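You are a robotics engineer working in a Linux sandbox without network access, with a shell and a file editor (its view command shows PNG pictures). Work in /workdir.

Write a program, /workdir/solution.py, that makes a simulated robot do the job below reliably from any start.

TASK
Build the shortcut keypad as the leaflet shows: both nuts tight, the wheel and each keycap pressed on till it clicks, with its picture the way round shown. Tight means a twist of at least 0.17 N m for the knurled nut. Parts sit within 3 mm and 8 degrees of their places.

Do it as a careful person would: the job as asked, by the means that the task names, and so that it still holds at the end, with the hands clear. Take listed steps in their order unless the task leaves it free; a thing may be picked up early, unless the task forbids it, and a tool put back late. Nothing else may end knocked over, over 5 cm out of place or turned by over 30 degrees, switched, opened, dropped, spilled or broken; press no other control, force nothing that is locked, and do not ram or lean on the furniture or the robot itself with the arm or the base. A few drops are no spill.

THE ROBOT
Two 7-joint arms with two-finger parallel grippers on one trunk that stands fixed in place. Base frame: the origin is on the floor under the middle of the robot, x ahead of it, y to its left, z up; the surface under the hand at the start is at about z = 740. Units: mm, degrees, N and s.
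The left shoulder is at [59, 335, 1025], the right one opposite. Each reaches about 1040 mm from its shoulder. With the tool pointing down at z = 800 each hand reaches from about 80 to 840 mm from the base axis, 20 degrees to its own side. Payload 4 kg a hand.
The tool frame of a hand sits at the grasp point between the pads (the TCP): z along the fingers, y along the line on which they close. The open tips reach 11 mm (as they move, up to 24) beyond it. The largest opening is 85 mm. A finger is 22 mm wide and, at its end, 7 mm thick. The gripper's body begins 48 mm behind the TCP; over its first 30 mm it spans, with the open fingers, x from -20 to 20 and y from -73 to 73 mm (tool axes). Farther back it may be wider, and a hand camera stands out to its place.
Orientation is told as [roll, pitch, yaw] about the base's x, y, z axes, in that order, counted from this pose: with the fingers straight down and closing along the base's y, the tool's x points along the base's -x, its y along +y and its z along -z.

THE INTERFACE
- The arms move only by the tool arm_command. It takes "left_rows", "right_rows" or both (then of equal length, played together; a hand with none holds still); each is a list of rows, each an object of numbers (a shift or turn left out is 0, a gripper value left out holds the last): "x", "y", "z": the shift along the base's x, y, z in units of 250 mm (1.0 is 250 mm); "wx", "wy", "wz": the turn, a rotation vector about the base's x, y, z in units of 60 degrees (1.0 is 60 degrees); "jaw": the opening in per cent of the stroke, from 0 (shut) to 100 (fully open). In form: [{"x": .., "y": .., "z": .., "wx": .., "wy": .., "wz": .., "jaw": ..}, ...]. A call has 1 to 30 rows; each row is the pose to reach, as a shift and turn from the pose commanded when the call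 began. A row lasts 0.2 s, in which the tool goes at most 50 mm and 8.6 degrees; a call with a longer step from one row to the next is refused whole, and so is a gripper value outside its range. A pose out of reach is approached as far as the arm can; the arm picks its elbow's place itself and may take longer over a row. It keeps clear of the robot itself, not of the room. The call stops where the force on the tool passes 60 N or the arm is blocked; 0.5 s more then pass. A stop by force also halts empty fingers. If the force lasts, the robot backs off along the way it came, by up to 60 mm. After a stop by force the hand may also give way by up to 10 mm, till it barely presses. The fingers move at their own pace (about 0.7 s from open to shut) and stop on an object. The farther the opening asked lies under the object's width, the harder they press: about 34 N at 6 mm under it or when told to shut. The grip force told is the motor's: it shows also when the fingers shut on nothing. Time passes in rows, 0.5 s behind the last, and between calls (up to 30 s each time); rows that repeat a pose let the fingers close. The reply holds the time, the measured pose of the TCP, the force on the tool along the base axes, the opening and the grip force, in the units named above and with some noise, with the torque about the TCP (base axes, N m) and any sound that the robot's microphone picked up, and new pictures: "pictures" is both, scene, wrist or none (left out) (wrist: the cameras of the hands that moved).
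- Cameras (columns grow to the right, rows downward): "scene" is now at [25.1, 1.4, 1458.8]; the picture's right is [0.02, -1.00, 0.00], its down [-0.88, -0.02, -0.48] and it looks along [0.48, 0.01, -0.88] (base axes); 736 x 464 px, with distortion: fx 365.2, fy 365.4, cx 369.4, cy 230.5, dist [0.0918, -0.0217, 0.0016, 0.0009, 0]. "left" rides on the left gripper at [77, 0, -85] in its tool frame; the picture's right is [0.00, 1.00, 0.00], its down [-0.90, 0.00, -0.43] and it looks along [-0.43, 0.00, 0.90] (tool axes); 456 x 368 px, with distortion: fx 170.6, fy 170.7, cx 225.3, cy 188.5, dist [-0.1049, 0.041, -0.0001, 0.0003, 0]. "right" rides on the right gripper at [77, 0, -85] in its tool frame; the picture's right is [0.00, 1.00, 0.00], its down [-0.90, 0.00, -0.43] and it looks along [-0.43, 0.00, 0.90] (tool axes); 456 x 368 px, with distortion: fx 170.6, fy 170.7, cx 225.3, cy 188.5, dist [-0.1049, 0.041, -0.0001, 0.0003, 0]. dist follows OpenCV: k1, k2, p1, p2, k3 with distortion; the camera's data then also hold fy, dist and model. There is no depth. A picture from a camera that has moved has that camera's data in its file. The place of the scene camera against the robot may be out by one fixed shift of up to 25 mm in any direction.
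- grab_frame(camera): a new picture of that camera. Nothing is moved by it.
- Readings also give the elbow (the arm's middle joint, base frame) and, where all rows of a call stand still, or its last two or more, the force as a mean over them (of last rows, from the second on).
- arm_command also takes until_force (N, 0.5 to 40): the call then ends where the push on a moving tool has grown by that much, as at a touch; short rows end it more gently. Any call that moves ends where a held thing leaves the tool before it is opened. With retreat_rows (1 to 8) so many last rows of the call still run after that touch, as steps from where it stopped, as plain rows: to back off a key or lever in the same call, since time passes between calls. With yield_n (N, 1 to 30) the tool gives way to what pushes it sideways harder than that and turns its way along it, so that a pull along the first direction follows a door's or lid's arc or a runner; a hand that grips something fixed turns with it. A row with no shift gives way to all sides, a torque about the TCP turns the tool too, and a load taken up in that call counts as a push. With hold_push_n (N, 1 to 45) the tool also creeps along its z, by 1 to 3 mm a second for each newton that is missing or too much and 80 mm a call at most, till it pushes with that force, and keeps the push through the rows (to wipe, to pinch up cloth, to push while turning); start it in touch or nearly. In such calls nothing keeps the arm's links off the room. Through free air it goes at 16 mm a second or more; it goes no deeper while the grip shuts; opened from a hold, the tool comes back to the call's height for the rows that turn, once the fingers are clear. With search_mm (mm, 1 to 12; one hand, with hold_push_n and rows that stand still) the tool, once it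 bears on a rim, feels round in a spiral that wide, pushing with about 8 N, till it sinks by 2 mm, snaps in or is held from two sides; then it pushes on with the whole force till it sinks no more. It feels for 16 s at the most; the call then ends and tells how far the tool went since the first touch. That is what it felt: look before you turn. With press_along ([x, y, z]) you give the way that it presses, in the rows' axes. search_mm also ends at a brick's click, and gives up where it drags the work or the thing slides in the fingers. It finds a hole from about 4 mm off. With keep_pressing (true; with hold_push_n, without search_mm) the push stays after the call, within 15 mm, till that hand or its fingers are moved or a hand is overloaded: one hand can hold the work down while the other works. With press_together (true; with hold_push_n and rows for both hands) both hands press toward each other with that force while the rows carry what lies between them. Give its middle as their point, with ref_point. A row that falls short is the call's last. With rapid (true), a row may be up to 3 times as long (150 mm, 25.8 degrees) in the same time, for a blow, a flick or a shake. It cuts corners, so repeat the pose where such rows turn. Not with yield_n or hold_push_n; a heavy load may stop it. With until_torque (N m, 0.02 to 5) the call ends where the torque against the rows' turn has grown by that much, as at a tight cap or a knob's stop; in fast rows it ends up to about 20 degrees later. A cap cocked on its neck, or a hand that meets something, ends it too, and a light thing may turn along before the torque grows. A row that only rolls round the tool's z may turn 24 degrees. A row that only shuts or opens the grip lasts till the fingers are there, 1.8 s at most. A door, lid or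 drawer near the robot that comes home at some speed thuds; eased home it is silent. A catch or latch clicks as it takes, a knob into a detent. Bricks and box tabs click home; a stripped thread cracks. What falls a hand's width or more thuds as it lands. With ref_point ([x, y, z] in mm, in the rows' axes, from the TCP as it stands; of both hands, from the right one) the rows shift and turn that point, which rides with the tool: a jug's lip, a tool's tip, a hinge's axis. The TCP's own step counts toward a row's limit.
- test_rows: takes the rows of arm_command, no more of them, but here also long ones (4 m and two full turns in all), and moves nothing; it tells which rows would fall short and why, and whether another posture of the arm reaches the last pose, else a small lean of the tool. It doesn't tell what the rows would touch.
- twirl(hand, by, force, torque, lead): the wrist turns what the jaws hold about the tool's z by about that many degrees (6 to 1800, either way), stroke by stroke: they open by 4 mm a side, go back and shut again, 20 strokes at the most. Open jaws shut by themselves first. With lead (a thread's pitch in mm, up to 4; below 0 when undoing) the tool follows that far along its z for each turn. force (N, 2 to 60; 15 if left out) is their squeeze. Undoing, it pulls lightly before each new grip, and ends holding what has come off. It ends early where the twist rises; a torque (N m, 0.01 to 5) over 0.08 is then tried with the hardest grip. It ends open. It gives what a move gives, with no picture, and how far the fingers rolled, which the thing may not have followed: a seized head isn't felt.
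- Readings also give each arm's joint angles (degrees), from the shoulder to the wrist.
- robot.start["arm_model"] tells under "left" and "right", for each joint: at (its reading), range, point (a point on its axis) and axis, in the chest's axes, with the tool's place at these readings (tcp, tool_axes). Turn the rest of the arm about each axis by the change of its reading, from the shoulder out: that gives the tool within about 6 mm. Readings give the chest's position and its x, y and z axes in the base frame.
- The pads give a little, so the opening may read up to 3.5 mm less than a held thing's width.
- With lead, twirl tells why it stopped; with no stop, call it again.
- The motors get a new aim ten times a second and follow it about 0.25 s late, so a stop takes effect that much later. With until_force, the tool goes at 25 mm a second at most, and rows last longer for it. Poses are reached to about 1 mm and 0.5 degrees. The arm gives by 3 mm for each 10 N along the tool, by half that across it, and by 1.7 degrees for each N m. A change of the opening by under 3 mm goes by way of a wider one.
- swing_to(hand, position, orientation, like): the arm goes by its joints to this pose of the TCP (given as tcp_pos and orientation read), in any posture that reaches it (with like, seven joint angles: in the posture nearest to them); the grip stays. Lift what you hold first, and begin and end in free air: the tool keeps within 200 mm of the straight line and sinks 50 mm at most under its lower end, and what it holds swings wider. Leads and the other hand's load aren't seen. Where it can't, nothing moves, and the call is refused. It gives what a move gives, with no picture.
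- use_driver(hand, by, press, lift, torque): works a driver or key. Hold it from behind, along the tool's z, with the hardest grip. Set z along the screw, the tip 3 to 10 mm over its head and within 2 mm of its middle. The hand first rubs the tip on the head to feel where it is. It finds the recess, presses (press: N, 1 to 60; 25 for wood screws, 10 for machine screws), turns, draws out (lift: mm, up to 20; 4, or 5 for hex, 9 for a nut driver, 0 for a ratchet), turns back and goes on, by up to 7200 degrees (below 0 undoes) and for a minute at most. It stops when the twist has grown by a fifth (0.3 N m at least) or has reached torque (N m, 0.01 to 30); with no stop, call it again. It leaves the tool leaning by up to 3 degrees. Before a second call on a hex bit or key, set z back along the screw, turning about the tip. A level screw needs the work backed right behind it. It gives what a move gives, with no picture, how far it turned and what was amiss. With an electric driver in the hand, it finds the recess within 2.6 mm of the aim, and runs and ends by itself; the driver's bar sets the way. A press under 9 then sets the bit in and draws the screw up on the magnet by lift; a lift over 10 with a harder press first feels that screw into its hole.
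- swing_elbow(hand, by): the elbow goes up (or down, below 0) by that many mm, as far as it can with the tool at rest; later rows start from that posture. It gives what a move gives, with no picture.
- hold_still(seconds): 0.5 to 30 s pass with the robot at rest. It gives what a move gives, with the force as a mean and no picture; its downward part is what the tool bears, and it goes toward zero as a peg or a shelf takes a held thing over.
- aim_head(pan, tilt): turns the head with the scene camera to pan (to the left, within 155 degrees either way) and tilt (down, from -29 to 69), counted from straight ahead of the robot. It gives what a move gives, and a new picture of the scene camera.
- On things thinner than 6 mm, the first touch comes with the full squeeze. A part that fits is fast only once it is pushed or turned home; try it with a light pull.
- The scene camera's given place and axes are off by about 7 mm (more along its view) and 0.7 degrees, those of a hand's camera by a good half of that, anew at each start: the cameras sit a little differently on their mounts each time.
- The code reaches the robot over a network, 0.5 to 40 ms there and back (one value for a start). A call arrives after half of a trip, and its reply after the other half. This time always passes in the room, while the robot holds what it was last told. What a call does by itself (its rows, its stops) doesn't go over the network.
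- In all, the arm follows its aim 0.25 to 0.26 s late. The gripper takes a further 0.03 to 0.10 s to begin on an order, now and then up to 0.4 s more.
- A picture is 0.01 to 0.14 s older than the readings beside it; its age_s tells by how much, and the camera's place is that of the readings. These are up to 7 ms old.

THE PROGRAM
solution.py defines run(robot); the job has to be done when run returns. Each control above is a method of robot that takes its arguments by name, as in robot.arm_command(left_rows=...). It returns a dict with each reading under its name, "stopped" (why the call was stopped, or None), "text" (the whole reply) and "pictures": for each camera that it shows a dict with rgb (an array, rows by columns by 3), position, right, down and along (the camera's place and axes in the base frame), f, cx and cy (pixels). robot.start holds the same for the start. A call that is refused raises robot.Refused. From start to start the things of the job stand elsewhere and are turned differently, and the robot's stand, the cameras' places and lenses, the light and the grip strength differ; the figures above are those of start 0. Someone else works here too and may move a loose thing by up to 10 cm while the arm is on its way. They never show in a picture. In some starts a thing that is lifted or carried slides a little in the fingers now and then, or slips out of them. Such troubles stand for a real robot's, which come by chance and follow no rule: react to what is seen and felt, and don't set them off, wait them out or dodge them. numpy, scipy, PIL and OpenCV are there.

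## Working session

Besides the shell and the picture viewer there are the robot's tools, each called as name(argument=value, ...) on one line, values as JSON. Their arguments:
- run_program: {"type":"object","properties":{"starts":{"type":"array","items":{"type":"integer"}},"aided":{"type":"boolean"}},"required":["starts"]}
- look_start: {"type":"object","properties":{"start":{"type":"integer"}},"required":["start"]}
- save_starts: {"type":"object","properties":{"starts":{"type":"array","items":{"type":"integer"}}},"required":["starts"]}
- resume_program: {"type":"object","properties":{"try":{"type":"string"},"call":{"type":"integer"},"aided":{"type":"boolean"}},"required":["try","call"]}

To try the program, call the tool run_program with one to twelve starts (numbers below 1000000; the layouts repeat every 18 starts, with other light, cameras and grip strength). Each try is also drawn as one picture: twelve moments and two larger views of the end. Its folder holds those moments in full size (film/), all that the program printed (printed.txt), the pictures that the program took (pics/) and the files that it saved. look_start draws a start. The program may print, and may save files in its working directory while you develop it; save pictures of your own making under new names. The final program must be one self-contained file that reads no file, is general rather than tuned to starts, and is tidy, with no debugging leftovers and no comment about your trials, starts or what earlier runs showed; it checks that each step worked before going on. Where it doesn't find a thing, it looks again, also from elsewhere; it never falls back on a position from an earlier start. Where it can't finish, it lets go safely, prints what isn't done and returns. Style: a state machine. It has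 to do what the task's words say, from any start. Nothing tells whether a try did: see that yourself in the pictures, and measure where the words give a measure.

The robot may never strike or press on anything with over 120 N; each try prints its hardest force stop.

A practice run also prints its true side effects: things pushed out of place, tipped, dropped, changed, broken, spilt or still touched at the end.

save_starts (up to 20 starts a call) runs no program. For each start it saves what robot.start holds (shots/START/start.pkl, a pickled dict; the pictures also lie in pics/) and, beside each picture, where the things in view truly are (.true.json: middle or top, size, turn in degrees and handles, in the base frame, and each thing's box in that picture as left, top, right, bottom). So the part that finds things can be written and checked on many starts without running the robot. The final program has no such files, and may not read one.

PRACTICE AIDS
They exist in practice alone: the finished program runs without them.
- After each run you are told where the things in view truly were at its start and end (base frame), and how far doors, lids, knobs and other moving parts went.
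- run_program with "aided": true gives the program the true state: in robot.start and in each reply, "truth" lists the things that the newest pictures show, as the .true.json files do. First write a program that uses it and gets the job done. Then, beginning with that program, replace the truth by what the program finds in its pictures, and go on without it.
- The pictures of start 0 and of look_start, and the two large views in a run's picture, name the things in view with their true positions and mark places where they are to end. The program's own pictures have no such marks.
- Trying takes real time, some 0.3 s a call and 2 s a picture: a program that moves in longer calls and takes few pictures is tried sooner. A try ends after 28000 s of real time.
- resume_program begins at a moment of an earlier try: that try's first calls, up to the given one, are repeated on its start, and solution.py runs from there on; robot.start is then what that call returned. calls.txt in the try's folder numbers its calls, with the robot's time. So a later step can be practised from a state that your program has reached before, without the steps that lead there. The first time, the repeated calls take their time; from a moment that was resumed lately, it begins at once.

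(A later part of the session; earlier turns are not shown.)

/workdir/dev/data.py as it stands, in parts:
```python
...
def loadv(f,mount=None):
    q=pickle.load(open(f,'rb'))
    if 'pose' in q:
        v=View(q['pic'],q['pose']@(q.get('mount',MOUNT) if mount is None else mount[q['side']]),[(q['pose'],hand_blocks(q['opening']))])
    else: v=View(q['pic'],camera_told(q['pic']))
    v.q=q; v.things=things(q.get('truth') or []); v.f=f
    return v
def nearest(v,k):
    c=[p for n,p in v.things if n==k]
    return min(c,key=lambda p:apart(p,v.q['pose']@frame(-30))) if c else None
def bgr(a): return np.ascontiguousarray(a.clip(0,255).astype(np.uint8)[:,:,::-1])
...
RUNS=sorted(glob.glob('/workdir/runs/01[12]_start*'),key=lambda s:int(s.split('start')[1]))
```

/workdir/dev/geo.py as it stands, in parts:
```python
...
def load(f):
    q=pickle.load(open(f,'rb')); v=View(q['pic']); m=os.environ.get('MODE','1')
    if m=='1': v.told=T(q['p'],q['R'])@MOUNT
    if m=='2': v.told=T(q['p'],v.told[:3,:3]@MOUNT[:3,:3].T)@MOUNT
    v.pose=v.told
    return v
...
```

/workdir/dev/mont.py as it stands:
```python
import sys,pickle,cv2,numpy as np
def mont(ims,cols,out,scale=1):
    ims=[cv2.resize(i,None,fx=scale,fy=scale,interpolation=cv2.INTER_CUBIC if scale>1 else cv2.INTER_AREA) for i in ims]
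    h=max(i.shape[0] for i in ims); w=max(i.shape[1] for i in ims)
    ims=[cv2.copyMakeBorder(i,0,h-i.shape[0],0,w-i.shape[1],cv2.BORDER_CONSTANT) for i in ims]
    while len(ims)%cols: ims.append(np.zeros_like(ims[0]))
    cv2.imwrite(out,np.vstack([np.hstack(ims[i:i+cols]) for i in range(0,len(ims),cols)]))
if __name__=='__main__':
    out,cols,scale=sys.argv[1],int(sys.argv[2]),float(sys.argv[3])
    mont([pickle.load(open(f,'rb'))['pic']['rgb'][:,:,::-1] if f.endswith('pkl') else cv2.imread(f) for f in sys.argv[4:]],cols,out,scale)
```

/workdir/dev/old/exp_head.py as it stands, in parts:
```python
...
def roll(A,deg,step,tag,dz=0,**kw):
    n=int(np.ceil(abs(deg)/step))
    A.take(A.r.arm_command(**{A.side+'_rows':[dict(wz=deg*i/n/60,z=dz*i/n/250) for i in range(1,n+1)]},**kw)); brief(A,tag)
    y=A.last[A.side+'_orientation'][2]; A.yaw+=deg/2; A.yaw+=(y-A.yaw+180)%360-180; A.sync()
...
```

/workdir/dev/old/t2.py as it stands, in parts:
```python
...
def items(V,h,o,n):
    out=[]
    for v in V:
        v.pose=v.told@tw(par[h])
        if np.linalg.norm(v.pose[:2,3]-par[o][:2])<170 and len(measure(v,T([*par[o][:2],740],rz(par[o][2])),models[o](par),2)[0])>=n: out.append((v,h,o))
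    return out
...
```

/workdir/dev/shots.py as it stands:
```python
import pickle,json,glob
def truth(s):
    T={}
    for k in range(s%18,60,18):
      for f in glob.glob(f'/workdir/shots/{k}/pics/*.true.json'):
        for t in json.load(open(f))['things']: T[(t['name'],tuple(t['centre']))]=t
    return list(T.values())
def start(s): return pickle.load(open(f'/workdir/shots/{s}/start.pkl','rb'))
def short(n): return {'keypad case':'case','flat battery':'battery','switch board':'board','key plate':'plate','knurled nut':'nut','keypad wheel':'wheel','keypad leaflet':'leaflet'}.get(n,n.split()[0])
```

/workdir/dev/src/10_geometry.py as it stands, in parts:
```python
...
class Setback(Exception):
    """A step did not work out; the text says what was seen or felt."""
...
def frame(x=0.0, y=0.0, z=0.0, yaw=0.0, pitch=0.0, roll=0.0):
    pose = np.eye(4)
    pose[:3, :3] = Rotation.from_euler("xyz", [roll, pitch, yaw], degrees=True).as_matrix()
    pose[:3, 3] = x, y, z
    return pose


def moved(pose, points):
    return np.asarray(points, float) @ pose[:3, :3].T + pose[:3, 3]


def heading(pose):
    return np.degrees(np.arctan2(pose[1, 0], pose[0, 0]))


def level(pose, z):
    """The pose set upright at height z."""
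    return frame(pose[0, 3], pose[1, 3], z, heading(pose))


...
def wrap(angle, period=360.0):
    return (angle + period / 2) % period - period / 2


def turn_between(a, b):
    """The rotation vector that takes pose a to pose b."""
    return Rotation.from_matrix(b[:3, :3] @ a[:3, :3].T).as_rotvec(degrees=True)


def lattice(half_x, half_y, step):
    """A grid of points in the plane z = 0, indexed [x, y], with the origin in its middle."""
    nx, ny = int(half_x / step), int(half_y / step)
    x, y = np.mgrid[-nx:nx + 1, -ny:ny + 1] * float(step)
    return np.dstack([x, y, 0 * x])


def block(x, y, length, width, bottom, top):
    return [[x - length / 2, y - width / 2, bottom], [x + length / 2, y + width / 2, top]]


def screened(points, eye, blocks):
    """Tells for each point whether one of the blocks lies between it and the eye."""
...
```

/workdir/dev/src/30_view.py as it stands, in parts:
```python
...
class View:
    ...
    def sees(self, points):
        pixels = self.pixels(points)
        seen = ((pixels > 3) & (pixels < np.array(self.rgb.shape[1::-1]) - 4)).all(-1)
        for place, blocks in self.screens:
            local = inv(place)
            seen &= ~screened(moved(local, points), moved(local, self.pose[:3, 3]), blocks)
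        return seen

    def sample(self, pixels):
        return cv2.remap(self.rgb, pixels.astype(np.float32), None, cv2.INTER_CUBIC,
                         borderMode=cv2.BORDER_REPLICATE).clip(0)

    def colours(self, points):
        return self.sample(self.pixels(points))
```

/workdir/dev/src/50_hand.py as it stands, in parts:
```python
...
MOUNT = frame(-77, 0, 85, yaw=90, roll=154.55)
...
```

View /workdir/tmp/a.png

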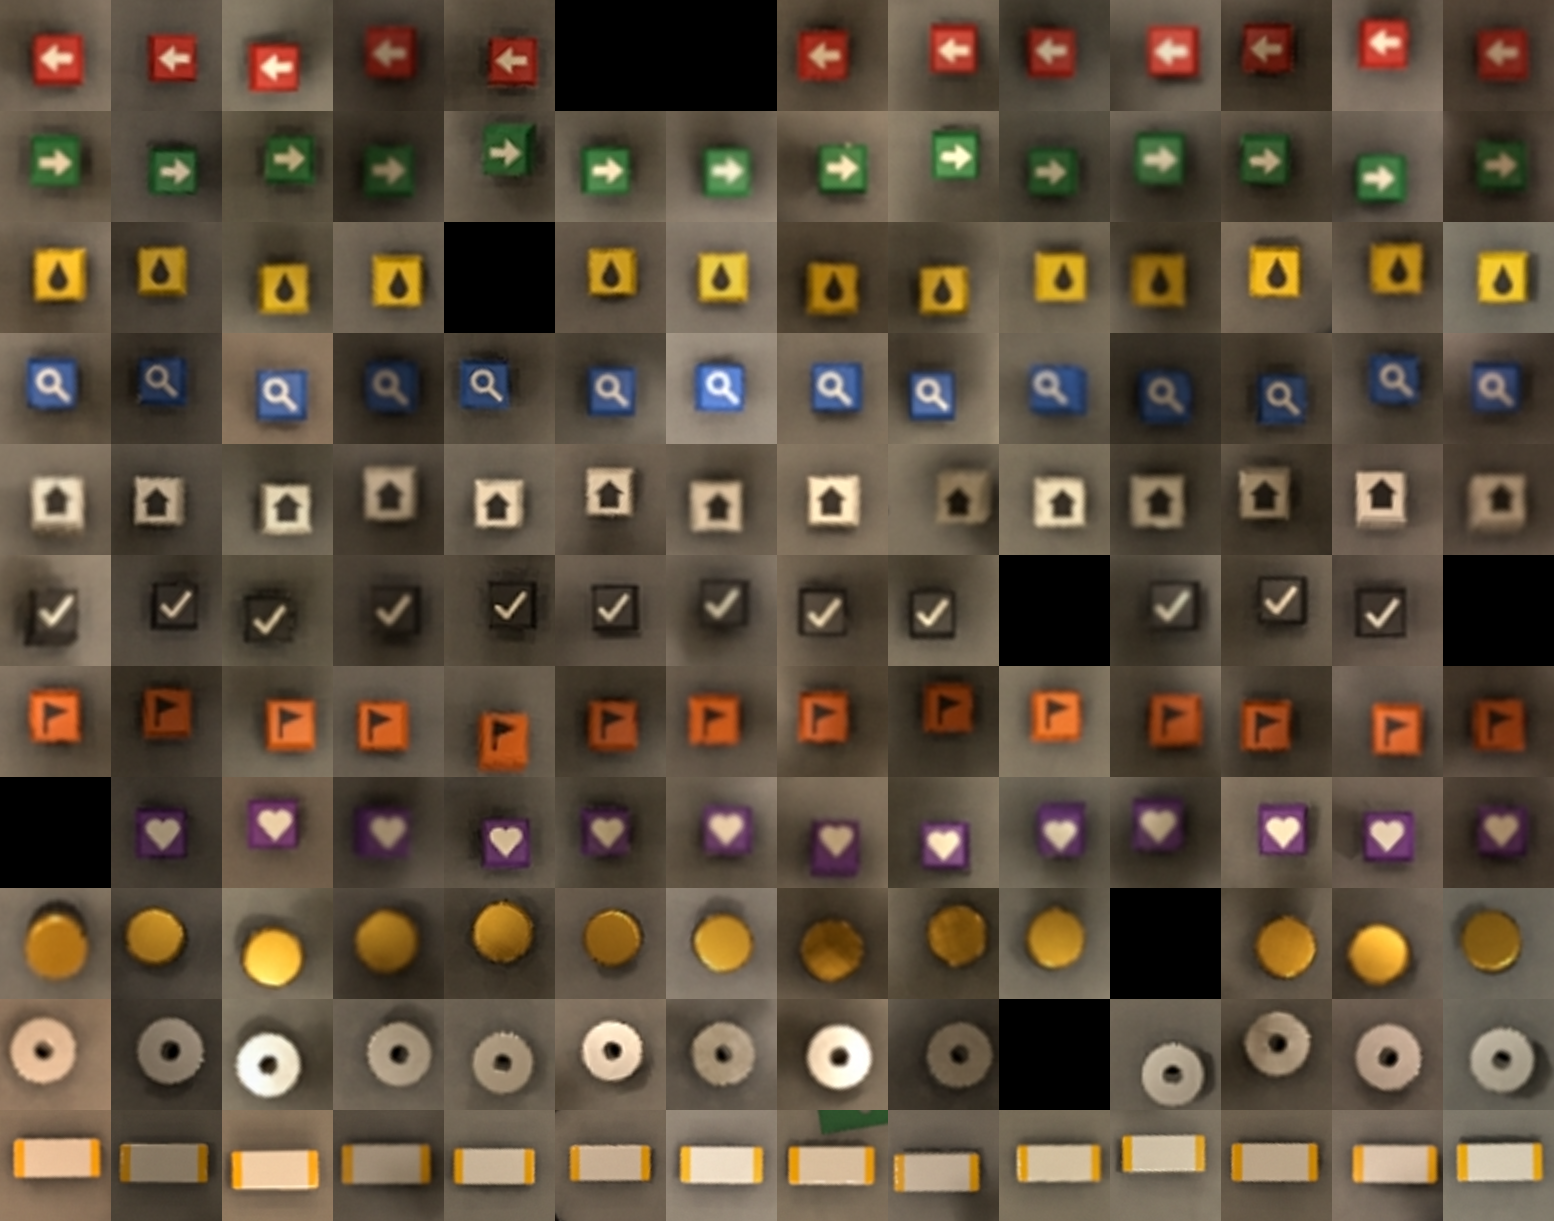

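View /workdir/tmp/b.png

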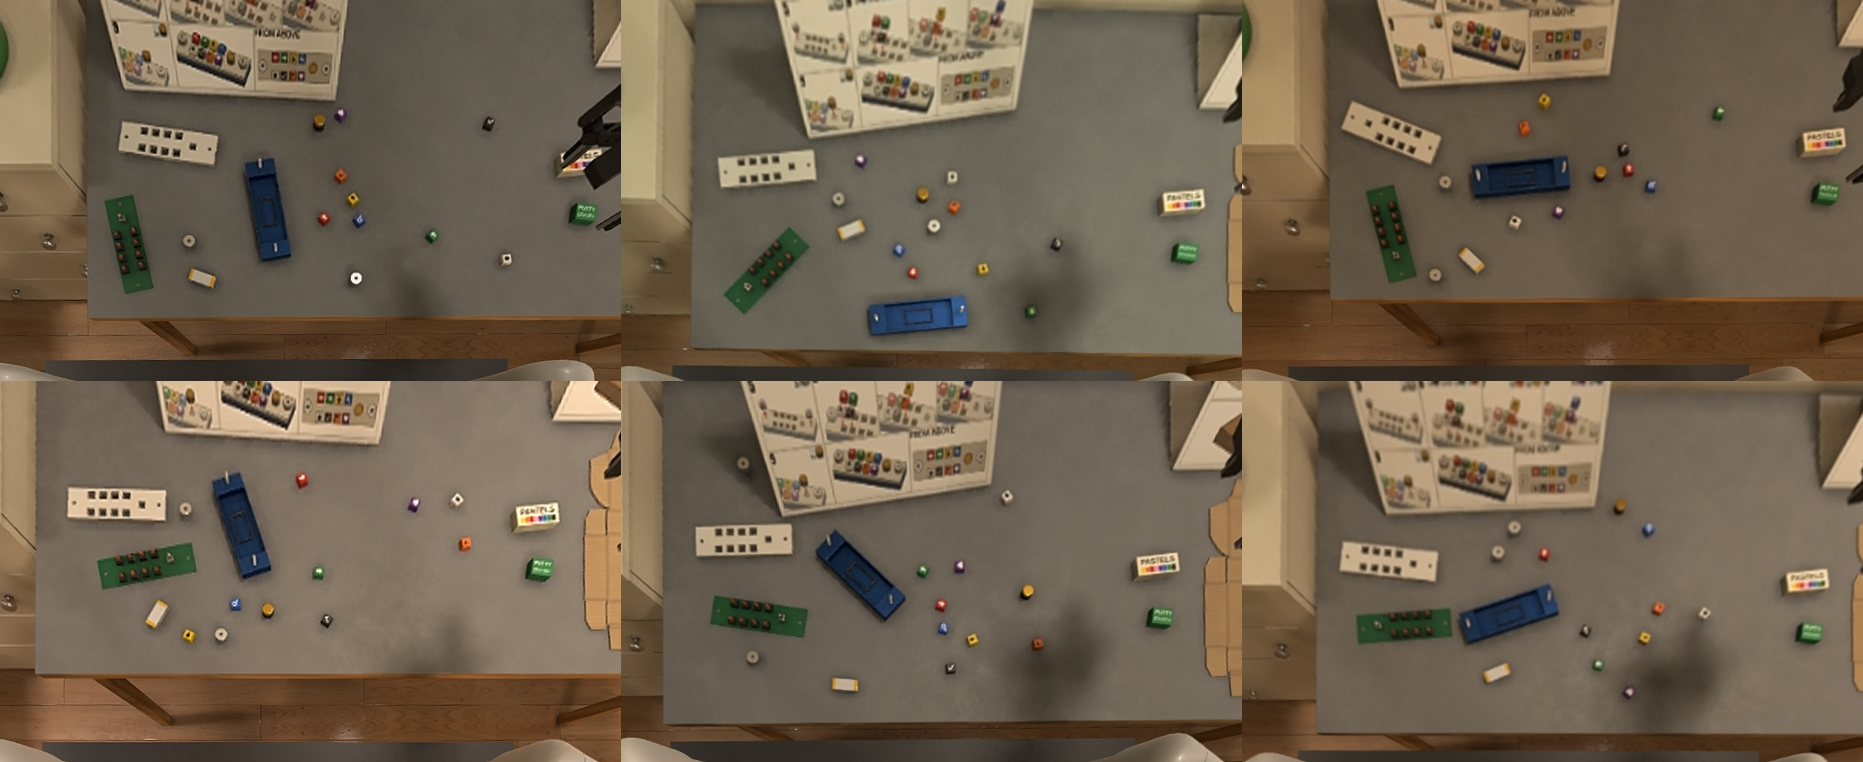

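```bash
cd /workdir/dev; cat > src/20_parts.py <<'EOF'

# ---------------------------------------------------------------- the parts

def disc(x, y, radius):
    """Flat shapes are functions that give each point's distance from the shape, below 0 inside."""
    return lambda p: np.hypot(p[..., 0] - x, p[..., 1] - y) - radius


def ring(x, y, radius, width):
    return lambda p: np.abs(disc(x, y, radius)(p)) - width / 2


def polygon(*corners):
    corners = np.array(corners, float)
    normals = (np.roll(corners, -1, 0) - corners)[:, ::-1] * [1, -1]
    normals /= norm(normals, axis=1, keepdims=True)
    normals *= np.sign(((corners - corners.mean(0)) * normals).sum(1, keepdims=True))
    return lambda p: ((p[..., None, :2] - corners) * normals).sum(-1).max(-1)


def bar(x0, y0, x1, y1, width):
    a, b, side = np.array([[x0, y0], [x1, y1], [y0 - y1, x1 - x0]], float)
    side *= width / 2 / norm(side)
    return polygon(a + side, b + side, b - side, a - side)


def square(x, y, side):
    return bar(x - side / 2, y, x + side / 2, y, side)


def box_rim(x, y, length, width, z):
    """Rims are arrays of points on an edge with their tangents: x, y, z, dx, dy, dz."""
    rim = []
    for side in (-1, 1):
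        rim += [(x + t, y + side * width / 2, z, 1, 0, 0) for t in spaced(length)]
        rim += [(x + side * length / 2, y + t, z, 0, 1, 0) for t in spaced(width)]
    return np.array(rim, float)


def spaced(length):
    return np.linspace(-0.5, 0.5, int(length / 2.1)) * (length - 3.6)


def round_rim(x, y, diameter, z):
    angle = np.linspace(0, 2 * np.pi, max(int(2 * diameter), 16), endpoint=False)
    c, s = np.cos(angle), np.sin(angle)
    return np.c_[x + diameter / 2 * c, y + diameter / 2 * s, z + 0 * c, -s, c, 0 * c]


@dataclass(eq=False)
class Kind:
    """What a part looks like, how it is held and how it goes on."""
    name: str
    size: tuple             # length, width, height
    period: float           # the turn after which it looks the same; 0 if it is round
    face: tuple             # half length, half width and height of the patch with its pattern
    pattern: list           # (shade, shape), painted in this order on shade 0
    contrast: tuple         # the weights of red, green and blue that bring the pattern out
    grip: tuple             # where along x it is held, its width there, height of the fingertips
    entry: float = 0.0      # height of its underside where it first meets the keypad
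    seat: float = 0.0       # height of its underside when it is home
    tint: tuple = None      # its lightness, redness and yellowness against the table
    rims: list = field(default_factory=list)
    blocks: list = field(default_factory=list)

    @property
    def long(self):
        return self.size[0] > 100

    def bulk(self, margin=0.0):
        length, width, height = self.size
        return [block(0, 0, length + 2 * margin, width + 2 * margin, 0, height)]


LIGHT, DARK = (0.33, 0.33, 0.33), (-0.33, -0.33, -0.33)
GREEN, YELLOW, BLUE = (-1.0, 1.0, 0.0), (0.5, 0.5, -1.0), (-0.5, -0.5, 1.0)
KEYS = [(x, y) for y in (17, -17) for x in (-50, -27, -4, 19)]
STUDS = [(-83, 0), (83, 0)]
SHAFT = (49, 0)

CASE = Kind(
    "case", (190, 58, 43), 180, (103, 37, 19), [(1, bar(-95, 0, 95, 0, 58))], BLUE, (0, 58, 5),
    rims=[box_rim(0, 0, 189.6, 57.7, 19), box_rim(0, 0, 189.6, 57.7, 0),
          box_rim(0, 0, 132, 52, 19), box_rim(0, 0, 132, 52, 7.1)]
    + [round_rim(*stud, 4.4, 42.5) for stud in STUDS],
    blocks=[block(0, 0, 189.6, 57.7, 0, 7.1)]
    + [block(0, side * 27.42, 189.6, 2.85, 0, 19) for side in (-1, 1)]
    + [block(side * 80.4, 0, 28.8, 57.7, 0, 19) for side in (-1, 1)]
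    + [block(*stud, 8, 8, 0, 42.5) for stud in STUDS])
BATTERY = Kind(
    "battery", (50, 22, 11.3), 180, (30, 15, 11.3),
    [(1, bar(side * 20.5, 0, side * 25, 0, 22)) for side in (-1, 1)], YELLOW, (0, 22, 3),
    entry=19, seat=7.1, tint=(0.56, 0.01, 0.01),
    rims=[box_rim(0, 0, 50, 22, 11.3), box_rim(0, 0, 50, 22, 0)],
    blocks=[block(0, 0, 50, 22, 0, 11.3)])
BOARD = Kind(
    "board", (190, 58, 22), 360, (103, 37, 3),
    [(1, bar(-95, 0, 95, 0, 58)), (0, square(*SHAFT, 11))]
    + [(-0.3, square(*key, 15)) for key in KEYS], GREEN, (-4, 48, 2.7),
    entry=42.5, seat=19,
    rims=[box_rim(0, 0, 190, 58, 1.65), box_rim(0, 0, 190, 58, 0),
          box_rim(*SHAFT, 10, 10, 11.4), round_rim(*SHAFT, 6, 22)]
    + [round_rim(*stud, 7.3, 1.65) for stud in STUDS]
    + [box_rim(*key, side, side, z) for key in KEYS
       for side, z in ((13.6, 1.65), (13.6, 9.4), (7, 13.5))],
    blocks=[block(0, 0, 190, 58, 0, 1.65), block(*SHAFT, 6, 6, 1, 22)]
    + [block(*key, side, side, 1, z) for key in KEYS
       for side, z in ((13.6, 9.4), (10, 13.2), (5, 17))])
PLATE = Kind(
    "plate", (190, 58, 8), 360, (103, 37, 8),
    [(1, bar(-95, 0, 95, 0, 58)), (-0.5, square(*SHAFT, 12.8))]
    + [(-0.5, square(*key, 14.7)) for key in KEYS], LIGHT, (0, 58, 1.5),
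    entry=42.5, seat=20.8,
    rims=[box_rim(0, 0, 190.3, 58.3, 8), box_rim(0, 0, 190, 58, 0), box_rim(*SHAFT, 12.8, 12.8, 8)]
    + [round_rim(*stud, 6.4, 8) for stud in STUDS]
    + [box_rim(*key, 14.7, 14.7, 8) for key in KEYS],
    blocks=[block(0, 0, 190, 58, 0, 8)])
NUT = Kind(
    "nut", (23, 23, 16), 0, (14, 14, 16), [(1, disc(0, 0, 11.4)), (-1, disc(0, 0, 3.1))],
    LIGHT, (0, 22.8, 4), entry=42.5, seat=28.8, tint=(0.2, 0.03, 0.06),
    rims=[round_rim(0, 0, 22.8, 16), round_rim(0, 0, 6.1, 16)])
WHEEL = Kind(
    "wheel", (22, 22, 17), 0, (14, 14, 16.5), [(1, disc(0, 0, 10.6))],
    YELLOW, (0, 22, 4), entry=41.5, seat=30.8, tint=(-0.67, 0.2, 0.7),
    rims=[round_rim(0, 0, 21, 16.3)])


def keycap(colour, tint, contrast, *icon):
    return Kind(colour + " keycap", (18, 18, 12.6), 360, (7, 7, 12.6),
                [(1, shape) for shape in icon], contrast, (0, 18, 1.5),
                entry=36, seat=32.6, tint=tint)


# In the order of KEYS: back, forward, drop, magnifier; house, tick, flag, heart.
CAPS = [
    keycap("red", (-0.47, 0.68, 0.48), LIGHT,
           bar(5.6, 0, -1, 0, 3.6), polygon((0, 5.3), (-6.05, 0), (0, -5.3))),
    keycap("green", (-0.47, -0.36, 0.15), LIGHT,
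           bar(-5.6, 0, 1, 0, 3.6), polygon((0, 5.3), (6.05, 0), (0, -5.3))),
    keycap("yellow", (-0.18, 0.18, 1.04), DARK,
           disc(0, -2, 3.35), polygon((-2.75, -0.4), (2.75, -0.4), (0, 5.7))),
    keycap("blue", (-0.31, -0.22, -0.48), LIGHT,
           ring(-1.7, 1.7, 3.35, 2.05), bar(0.65, -0.65, 5.45, -5.45, 2.15)),
    keycap("white", (0.18, 0.03, 0.08), DARK,
           bar(0, -5, 0, 1, 7.15), polygon((-5.5, 0.25), (5.5, 0.25), (0, 5.5))),
    keycap("black", (-0.75, 0.05, 0.09), LIGHT,
           bar(-5.15, 0.2, -1.1, -4.15, 2.15), bar(-1.7, -4.35, 5.55, 5.1, 2.15)),
    keycap("orange", (-0.39, 0.51, 0.79), DARK,
           bar(-3.45, -5.6, -3.45, 5.6, 0.95), polygon((-3.45, 5.6), (4.95, 2.3), (-3.45, -0.85))),
    keycap("purple", (-0.21, 0.24, -0.24), LIGHT,
           disc(2.8, 1.8, 3.25), disc(-2.8, 1.8, 3.25), disc(0, 0, 2),
           polygon((-6.25, 0.6), (6.25, 0.6), (0, -6.4))),
]

# The leaflet's steps: each part with its place on the keypad.
STEPS = ([(BATTERY, (0, 0)), (BOARD, (0, 0)), (PLATE, (0, 0))] + [(NUT, stud) for stud in STUDS]
         + [(CAPS[i], KEYS[i]) for i in (0, 1, 4, 5, 2, 6, 3, 7)] + [(WHEEL, SHAFT)])

EOF
cat > src/35_find.py <<'EOF'

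def tints(rgb):
    """Lightness, redness and yellowness on a logarithmic scale."""
    return np.log(rgb + 8) @ np.array([LIGHT, np.negative(GREEN), YELLOW], np.float32).T


def painted(kind, points, blur):
    shade = np.zeros(points.shape[:2])
    step = norm(points[1, 0] - points[0, 0])
    for value, shape in kind.pattern:
        shade += (value - shade) * np.clip(0.5 - shape(points) / step, 0, 1)
    return gaussian_filter(shade, blur / step).astype(np.float32)


def peaks(score, spacing, least):
    """Indices of the local maxima above a least score, the best first."""
    found = np.argwhere((score == maximum_filter(score, spacing)) & (score > least))
    return sorted(map(tuple, found), key=lambda index: -score[index])


def match(view, kind, around, radius, step, yaws):
    """Slides and turns a part's pattern about a pose; gives (correlation, pose), the best first."""
    half_x, half_y, height = kind.face
    span = np.hypot(half_x, half_y) + step
    patch = lattice(span, span, step)
    window = (np.clip(0.5 + (half_x - np.abs(patch[..., 0])) / step, 0, 1)
              * np.clip(0.5 + (half_y - np.abs(patch[..., 1])) / step, 0, 1))
    stencil = np.dstack([painted(kind, patch, max(0.85, 0.6 * step)), window]).astype(np.float32)
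    middle = len(patch) // 2
    grid = lattice(radius + span, radius + span, step)
    points = moved(around @ frame(z=height), grid)
    rgb = view.colours(points)
    shades = np.log(rgb + 8) if sum(kind.contrast) == 0 else 2 * np.sqrt(rgb / (np.median(rgb) + 8))
    image = (shades @ kind.contrast).astype(np.float32)
    image -= image.mean()
    inner = (slice(middle, -middle),) * 2
    best, best_yaw = np.full(image[inner].shape, -1.0), np.zeros(image[inner].shape)
    for yaw in yaws:
        turn = cv2.getRotationMatrix2D((middle, middle), float(yaw), 1)
        pattern, weight = cv2.split(cv2.warpAffine(stencil, turn, stencil.shape[:2]))
        weight /= weight.sum()
        pattern -= (pattern * weight).sum()
        cross, mean, power = (cv2.matchTemplate(a, b, cv2.TM_CCORR) for a, b in
                              ((image, pattern * weight), (image, weight), (image ** 2, weight)))
        score = cross / np.sqrt((np.abs(power - mean ** 2) + 0.03 ** 2) * (pattern ** 2 * weight).sum())
        best_yaw[score > best] = yaw
        best = np.maximum(best, score)
    found = [i for i in peaks(best, int(half_y / step) * 2 + 1, 0.4)[:12]
             if view.sees(points[inner][i][None])[0]]
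    return [(best[i], around @ frame(*grid[inner][i], best_yaw[i])) for i in found]


class Edges:
    """The strongest colour steps within reach pixels of a part's visible rims."""

    def __init__(self, view, kind, pose, reach):
        rims = np.vstack(kind.rims)
        number = np.concatenate([np.full(len(rim), i) for i, rim in enumerate(kind.rims)])
        seen = view.sees(moved(pose, rims[:, :3]))
        seen &= ~screened(rims[:, :3], moved(inv(pose), view.pose[:3, 3]), kind.blocks)
        if seen.sum() < 14:
            raise Setback(f"too little of the {kind.name} is in view")
        self.view, self.points, number = view, rims[seen, :3], number[seen]
        pixels = view.pixels(moved(pose, self.points))
        along = view.pixels(moved(pose, self.points + 0.1 * rims[seen, 3:])) - pixels
        along /= norm(along, axis=1, keepdims=True) + 1e-12
        self.across = along[:, ::-1] * [-1, 1]

        offsets = np.arange(-reach - 1, reach + 1.01, 0.25)
        lines = pixels[:, None] + offsets[:, None] * self.across[:, None]
        profile = np.mean([view.sample(lines + s * along[:, None]) for s in (-0.8, 0, 0.8)], 0)
        slope = 4 * norm(gaussian_filter1d(profile, 2.4, axis=1, order=1, mode="nearest"), axis=2)
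        crest = (slope == maximum_filter(slope, (1, 3))) & (np.abs(offsets) <= reach)
        pick = (crest * slope * np.exp(-0.5 * (offsets / reach) ** 2)).argmax(1)
        a, b, c = (slope[np.arange(len(pick)), pick + i] for i in (-1, 0, 1))
        offset = offsets[pick] + 0.125 * (a - c) / np.minimum(a - 2 * b + c, -1e-6) * crest.any(1)
        self.found = pixels + offset[:, None] * self.across
        self.strength = crest.any(1) * b / (b + 5)

        # Rims that run side by side in the picture cannot be told apart and count for less.
        i, j = cKDTree(pixels).query_pairs(3.0, output_type="ndarray").T
        twins = (number[i] != number[j]) & (np.abs((along[i] * along[j]).sum(1)) > 0.8)
        self.trust = np.ones(len(pixels))
        self.trust[np.r_[i[twins], j[twins]]] = 0.3

    def distances(self, pose):
        return ((self.view.pixels(moved(pose, self.points)) - self.found) * self.across).sum(1)

    def misfit(self, pose):
        return self.distances(pose) * self.strength * self.trust

    def support(self, pose):
        """From 0 to 1: how much of the rims lies on clear edges."""
        return np.average(self.strength * np.exp(-self.distances(pose) ** 2), weights=self.trust)


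def solve(misfit, count, reach):
    """The small corrections that bring a misfit in pixels to its least, outliers aside."""
    return least_squares(lambda v: np.r_[misfit(v), 0.02 * v], np.zeros(count), loss="cauchy",
                         f_scale=max(0.2, reach / 8), max_nfev=15).x


def refine(view, kind, pose, free=("x", "y", "yaw"), reaches=(3, 2, 1.5)):
    """Fits a part that lies close to a pose; gives (quality from 0 to 1, pose)."""
    if not kind.rims:
        found = match(view, kind, pose, 1.6, 0.2, np.arange(-9, 9.1, 1.5))
        return (2 * found[0][0] - 1.2, found[0][1]) if found else (0.0, pose)
    free = [axis for axis in free if kind.period or axis != "yaw"]
    try:
        for reach in reaches:
            edges = Edges(view, kind, pose, reach)
            change = solve(lambda v: edges.misfit(pose @ frame(**dict(zip(free, v)))), len(free), reach)
            pose = pose @ frame(**dict(zip(free, change)))
    except Setback:
        return 0.0, pose
    return edges.support(pose), pose


def right_colour(view, kind, pose):
    """Whether a keycap's colour, set against the picture's mostly grey middle, is the right one."""
    grey = np.median(tints(view.rgb[20:200:4, ::4]), (0, 1))
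    tint = tints(view.colours(moved(pose @ frame(z=kind.face[2]), lattice(7, 7, 1)))).mean((0, 1))
    errors = [norm((tint - grey - cap.tint)[1:]) for cap in CAPS]
    return errors[CAPS.index(kind)] < min(errors) + 0.2


def find(view, kind, around, radius, free=("x", "y", "yaw"), sway=180.0):
    """The pose of a part within radius mm and sway degrees of a pose, or None."""
    step, stride = (2.0, 3.0) if kind.long else (1.0, 6.0) if kind is BATTERY else (0.8, 10.0)
    count = int(min(sway, kind.period / 2) / stride)
    fits = []
    for score, pose in match(view, kind, around, radius, step, np.arange(-count, count + 1) * stride)[:4]:
        quality, pose = refine(view, kind, pose, free, (5, 3, 2, 1.5) if kind.long else (2, 1.5, 1.5))
        if score > 0.55 and quality > 0.36 and (kind not in CAPS or right_colour(view, kind, pose)):
            fits.append((score + quality, pose))
    return max(fits, key=lambda fit: fit[0])[1] if fits else None


def mount_correction(sightings, kind):
    """How a hand's camera sits off its assumed place, from (view, pose) sightings of one part.

    Gives that correction, the part's pose and the least support among the views."""
    edges = [Edges(view, kind, pose, 1.5) for view, pose in sightings]
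    correction, pose = np.eye(4), level(sightings[0][1], 0)

    def apparent(view, change):
        camera = view.pose @ correction @ frame(*change[:6])
        return view.pose @ inv(camera) @ pose @ frame(change[6], change[7], 0, change[8])

    for reach in (40, 8, 2, 1.5, 1.5):
        change = solve(lambda v: np.concatenate([e.misfit(apparent(e.view, v)) for e in edges]), 9, reach)
        seen = [apparent(e.view, change) for e in edges]
        correction = correction @ frame(*change[:6])
        pose = pose @ frame(change[6], change[7], 0, change[8])
        if reach < 10:
            edges = [Edges(e.view, kind, place, min(reach, 2)) for e, place in zip(edges, seen)]
    return correction, pose, min(e.support(place) for e, place in zip(edges, seen))

EOF
cat > tcal.py <<'EOF'
from data import *
import time
M={}
for r in RUNS:
    M[r]={}
    V=[loadv(f) for f in sorted(glob.glob(r+'/v??_cal_*.pkl'))]
    for s in('left','right'):
        t=time.time()
        W=[v for v in V if v.q['side']==s]; k=W[0].q['tag'][4:]; kind=dict(case=CASE,plate=PLATE)[k]
        tp=nearest(W[0],k)
        S=[(v,find(v,kind,tp@frame(15,-10,0,5),50,('x','y','z','yaw'),20)) for v in W]
        n=sum(p is not None for v,p in S); S=[x for x in S if x[1] is not None]
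        if n<2: print(r,s,'FAIL'); M[r][s]=MOUNT; continue
        c,p,q=mount_correction(S,kind); M[r][s]=MOUNT@c
        print(r[-7:],s[0],k,n,c[:3,3],turn_between(np.eye(4),c),'err',p[:2,3]-tp[:2,3],round(wrap(heading(p)-heading(tp),180),2),'q',round(q,2),'t',round(time.time()-t,1))
pickle.dump(M,open('mounts.pkl','wb'))
EOF
python3 tcal.py
```

```text
_start1 l case 4 [-3.72  0.84  2.72] [-0.38  0.13  0.05] err [ 0.29 -0.5 ] 0.35 q 0.59 t 0.6
_start1 r case 4 [-0.39 -0.1   3.83] [-0.02  0.22  0.11] err [ 0.32 -0.45] 0.34 q 0.59 t 0.6
_start2 l case 4 [0.97 0.1  6.32] [ 0.24 -0.02 -0.09] err [ 0.04 -0.1 ] -0.04 q 0.6 t 0.5
_start2 r case 4 [-0.02  2.95 -7.41] [ 0.93  0.17 -0.35] err [-0.54  0.17] 0.16 q 0.39 t 0.6
_start3 l case 4 [-1.67  0.5   3.88] [-0.26  0.1   0.27] err [ 0.24 -0.16] 0.1 q 0.67 t 0.6
_start3 r case 4 [ 4.43  1.27 -1.28] [-0.05 -0.06  0.2 ] err [ 0.13 -0.31] 0.09 q 0.65 t 0.5
_start4 l plate 4 [-2.75 -1.45 -1.32] [0.39 0.1  0.08] err [-0.22 -0.21] -0.04 q 0.93 t 0.5
_start4 r case 4 [0.24 0.36 5.77] [ 0.21  0.01 -0.01] err [ 0.04 -0.  ] -0.04 q 0.54 t 0.6
_start5 l plate 4 [-1.89  0.35 -9.24] [0.01 0.12 0.01] err [-0.37 -0.19] 0.08 q 0.89 t 0.5
_start5 r case 4 [1.61 3.56 0.42] [-0.09  0.15 -0.04] err [-0.34  0.  ] 0.17 q 0.62 t 0.6
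_start6 l plate 4 [ 0.52  4.35 -8.75] [0.21 0.16 0.47] err [ 0.4 -0.5] -0.28 q 0.91 t 0.6
_start6 r case 4 [ 2.03  2.22 -3.62] [-0.02 -0.22 -0.02] err [-0.05  0.36] 0.67 q 0.55 t 0.6
_start7 l plate 4 [-0.16  0.9  -5.07] [-0.05  0.02 -0.17] err [-0.01  0.02] -0.49 q 0.91 t 0.5
_start7 r case 4 [ 2.29  1.21 -2.52] [-0.16  0.09 -0.31] err [-0.09  0.39] 0.83 q 0.59 t 0.5
_start8 l case 4 [ 0.44 -0.56  1.22] [-0.07 -0.33 -0.16] err [-0.54 -0.09] -0.38 q 0.64 t 0.5
_start8 r case 4 [2.19 2.26 0.44] [-0.02 -0.11 -0.06] err [-0.29 -0.09] -0.39 q 0.61 t 0.5
_start9 l case 4 [ 4.83 -2.19 -0.18] [ 0.22 -0.12  0.42] err [ 0.15 -0.7 ] -0.37 q 0.66 t 0.6
_start9 r case 4 [-3.24  4.8  -4.46] [ 0.23 -0.17 -0.22] err [ 0.48 -0.35] 0.33 q 0.63 t 0.6
start11 l case 4 [-1.28 -0.22 -4.67] [0.38 0.16 0.15] err [ 0.32 -0.03] -0.64 q 0.6 t 0.5
start11 r case 4 [-2.09 -4.1  -6.17] [-1.12  0.11  0.7 ] err [0.56 0.02] -0.91 q 0.6 t 0.6
start13 l case 4 [-3.39 -5.6  -7.03] [-0.    0.1  -0.05] err [-0.07 -0.14] -0.39 q 0.67 t 0.6
start13 r case 4 [ 0.16 -1.57  6.02] [-0.76  0.39  0.32] err [ 0.07 -0.24] -0.23 q 0.56 t 0.6
start15 l case 4 [-2.72  0.89  3.02] [0.16 0.31 0.23] err [-0.01 -0.66] -0.29 q 0.68 t 0.6
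start15 r case 4 [4.   0.02 0.39] [-0.14  0.13 -0.53] err [ 0.15 -0.65] -0.18 q 0.65 t 0.5
start16 l case 4 [-0.63  0.2   4.12] [-0.01 -0.01  0.12] err [-0.46  0.19] -0.27 q 0.66 t 0.6
start16 r case 4 [-4.53 -1.08 -2.55] [-0.08  0.12 -0.43] err [-0.41  0.07] -0.12 q 0.62 t 0.6
start17 l plate 4 [-1.64 -0.35  0.53] [ 0.22 -0.06  0.1 ] err [-0.34  0.21] 0.01 q 0.93 t 0.5
start17 r case 4 [1.   0.51 1.21] [ 0.21 -0.12  0.46] err [-0.17 -0.59] -0.23 q 0.61 t 0.6
```

```bash
cd /workdir/dev; cat >> data.py <<'EOF'
KINDS={k.name.split()[0]:k for k in [CASE,BATTERY,BOARD,PLATE,NUT,WHEEL]+CAPS}
def draw(v,kind,pose,sc=3,pad=14):
    im=cv2.resize(bgr(v.rgb),None,fx=sc,fy=sc,interpolation=cv2.INTER_CUBIC)
    P=Edges(v,kind,pose,1.5).points if kind.rims else box_rim(0,0,15,15,12.6)[:,:3]
    uv=v.pixels(moved(pose,P))
    for p in uv: cv2.circle(im,tuple(int(round(a)) for a in (p+.5)*sc-.5),1,(0,0,255),-1)
    lo=np.maximum((uv.min(0)-pad)*sc,0).astype(int); hi=((uv.max(0)+pad)*sc).astype(int)
    return im[lo[1]:hi[1],lo[0]:hi[0]]
EOF
python3 -c "
from data import *
ims=[]
for r,s in (('../runs/011_start2','right'),('../runs/012_start11','right')):
  for f in sorted(glob.glob(r+'/v??_cal_*.pkl')):
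    v=loadv(f)
    if v.q['side']!=s: continue
    p=find(v,CASE,nearest(v,'case'),50,('x','y','z','yaw'),20); print(p[:3,3],heading(p),refine(v,CASE,p)[0],v.q['pose'][:3,3]); ims.append(draw(v,CASE,p,2.2))
mont(ims,4,'../tmp/a.png')
"
cat > tfind.py <<'EOF'
from data import *
import time
M=pickle.load(open('mounts.pkl','rb'))
E={}
for r in RUNS:
    row=[]
    for f in sorted(glob.glob(r+'/v??_*.pkl')):
        if 'cal_' in f: continue
        v=loadv(f,M[r]); k=v.q['tag']; kind=KINDS[k]; tp=nearest(v,k); t=time.time()
        p=find(v,kind,frame(*tp[:2,3]+[7,-9]),40)
        if p is None: print('MISS',f,[(round(s,2),round(refine(v,kind,p)[0],2)) for s,p in match(v,kind,tp,5,1,[0])[:1]]); continue
        e=(inv(v.q['pose'])@np.r_[p[:3,3]-tp[:3,3],0])[:2]
        z=refine(v,kind,p,('x','y','z','yaw'))[1][2,3] if kind.long else 0
        E.setdefault(k,[]).append([*e,wrap(heading(p)-heading(tp),kind.period) if kind.period else 0,z,refine(v,kind,p)[0],match(v,kind,p,2,1,[0])[0][0],time.time()-t])
for k,e in E.items(): e=np.array(e); print('%-8s'%k,'mean',e.mean(0),'sd',e.std(0)[:4],'max',np.abs(e).max(0)[:4],'min',e.min(0)[4:6])
EOF
python3 tfind.py
```

```text
[449.44  78.7    0.45] -88.51455923113294 0.4213291571347696 [461.4 141.9  95.1]
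[449.46  75.85  -7.5 ] -90.01823690312486 0.7050607116167371 [421.4  22.6 151.2]
[443.54  78.22  -7.18] -89.90581922413037 0.6094342936356744 [434.2  16.9 149.7]
[447.68  81.66  -3.29] -90.80450757608993 0.4398348277419672 [474.2 138.   94.7]
[538.88  68.14  -3.85] -109.09367995246394 0.6923573639410224 [551.  125.7  94.8]
[537.96  65.64  -5.43] -109.18803947994736 0.6913164883515651 [514.2   8.6 147.9]
[535.47  64.5   -5.12] -109.05859679574212 0.629791579089001 [528.7   3.4 149.9]
[533.62  66.55  -5.32] -109.27171769375116 0.7113675860846956 [545.7 126.9  97.3]
case     mean [-0.16 -0.2  -0.04  0.15  0.66  0.89  0.28] sd [0.39 0.42 0.29 0.42] max [0.96 1.27 0.52 1.42] min [0.57 0.85]
battery  mean [-0.09 -0.13  0.05  0.    0.83  0.9   0.09] sd [0.32 0.37 0.37 0.  ] max [0.67 0.68 0.66 0.  ] min [0.74 0.87]
nut      mean [-0.13 -0.03  0.    0.    0.86  0.93  0.03] sd [0.28 0.35 0.   0.  ] max [0.98 0.88 0.   0.  ] min [0.81 0.88]
plate    mean [-0.02 -0.05 -0.08 -0.1   0.91  0.94  0.52] sd [0.3  0.56 0.23 0.45] max [0.57 1.09 0.48 1.02] min [0.87 0.92]
board    mean [-0.48 -0.14  0.16  0.18  0.66  0.83  0.56] sd [1.65 0.84 0.27 0.41] max [6.3  2.77 0.68 0.99] min [0.6  0.79]
wheel    mean [-0.2   0.44  0.    0.    0.63  0.97  0.04] sd [0.91 0.8  0.   0.  ] max [2.15 2.28 0.   0.  ] min [0.54 0.93]
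red      mean [ 0.16 -0.14 -0.    0.    0.75  0.97  0.12] sd [0.6  0.35 0.94 0.  ] max [1.16 0.65 2.5  0.  ] min [0.69 0.94]
orange   mean [0.16 0.03 0.89 0.   0.66 0.91 0.16] sd [0.58 0.29 1.24 0.  ] max [1.9 0.6 4.  0. ] min [0.45 0.81]
yellow   mean [ 0.3  -0.11  0.19  0.    0.74  0.96  0.16] sd [0.53 0.35 0.99 0.  ] max [1.83 0.81 3.   0.  ] min [0.7  0.94]
blue     mean [ 0.09 -0.06 -0.04  0.    0.73  0.96  0.13] sd [0.56 0.34 0.77 0.  ] max [1.41 0.62 1.   0.  ] min [0.63 0.91]
green    mean [-0.13 -0.07  0.07  0.    0.77  0.98  0.12] sd [0.6  0.6  0.59 0.  ] max [1.81 1.32 1.   0.  ] min [0.74 0.97]
black    mean [ 0.12 -0.24  0.46  0.    0.74  0.97  0.09] sd [0.67 0.55 0.59 0.  ] max [1.93 1.6  1.5  0.  ] min [0.66 0.92]
white    mean [ 0.38 -0.1  -0.04  0.    0.77  0.98  0.17] sd [0.67 0.32 0.64 0.  ] max [2.1  0.78 1.5  0.  ] min [0.76 0.97]
purple   mean [-0.06  0.16 -0.08  0.    0.77  0.98  0.14] sd [0.72 0.43 1.07 0.  ] max [1.72 1.   2.5  0.  ] min [0.71 0.95]
```

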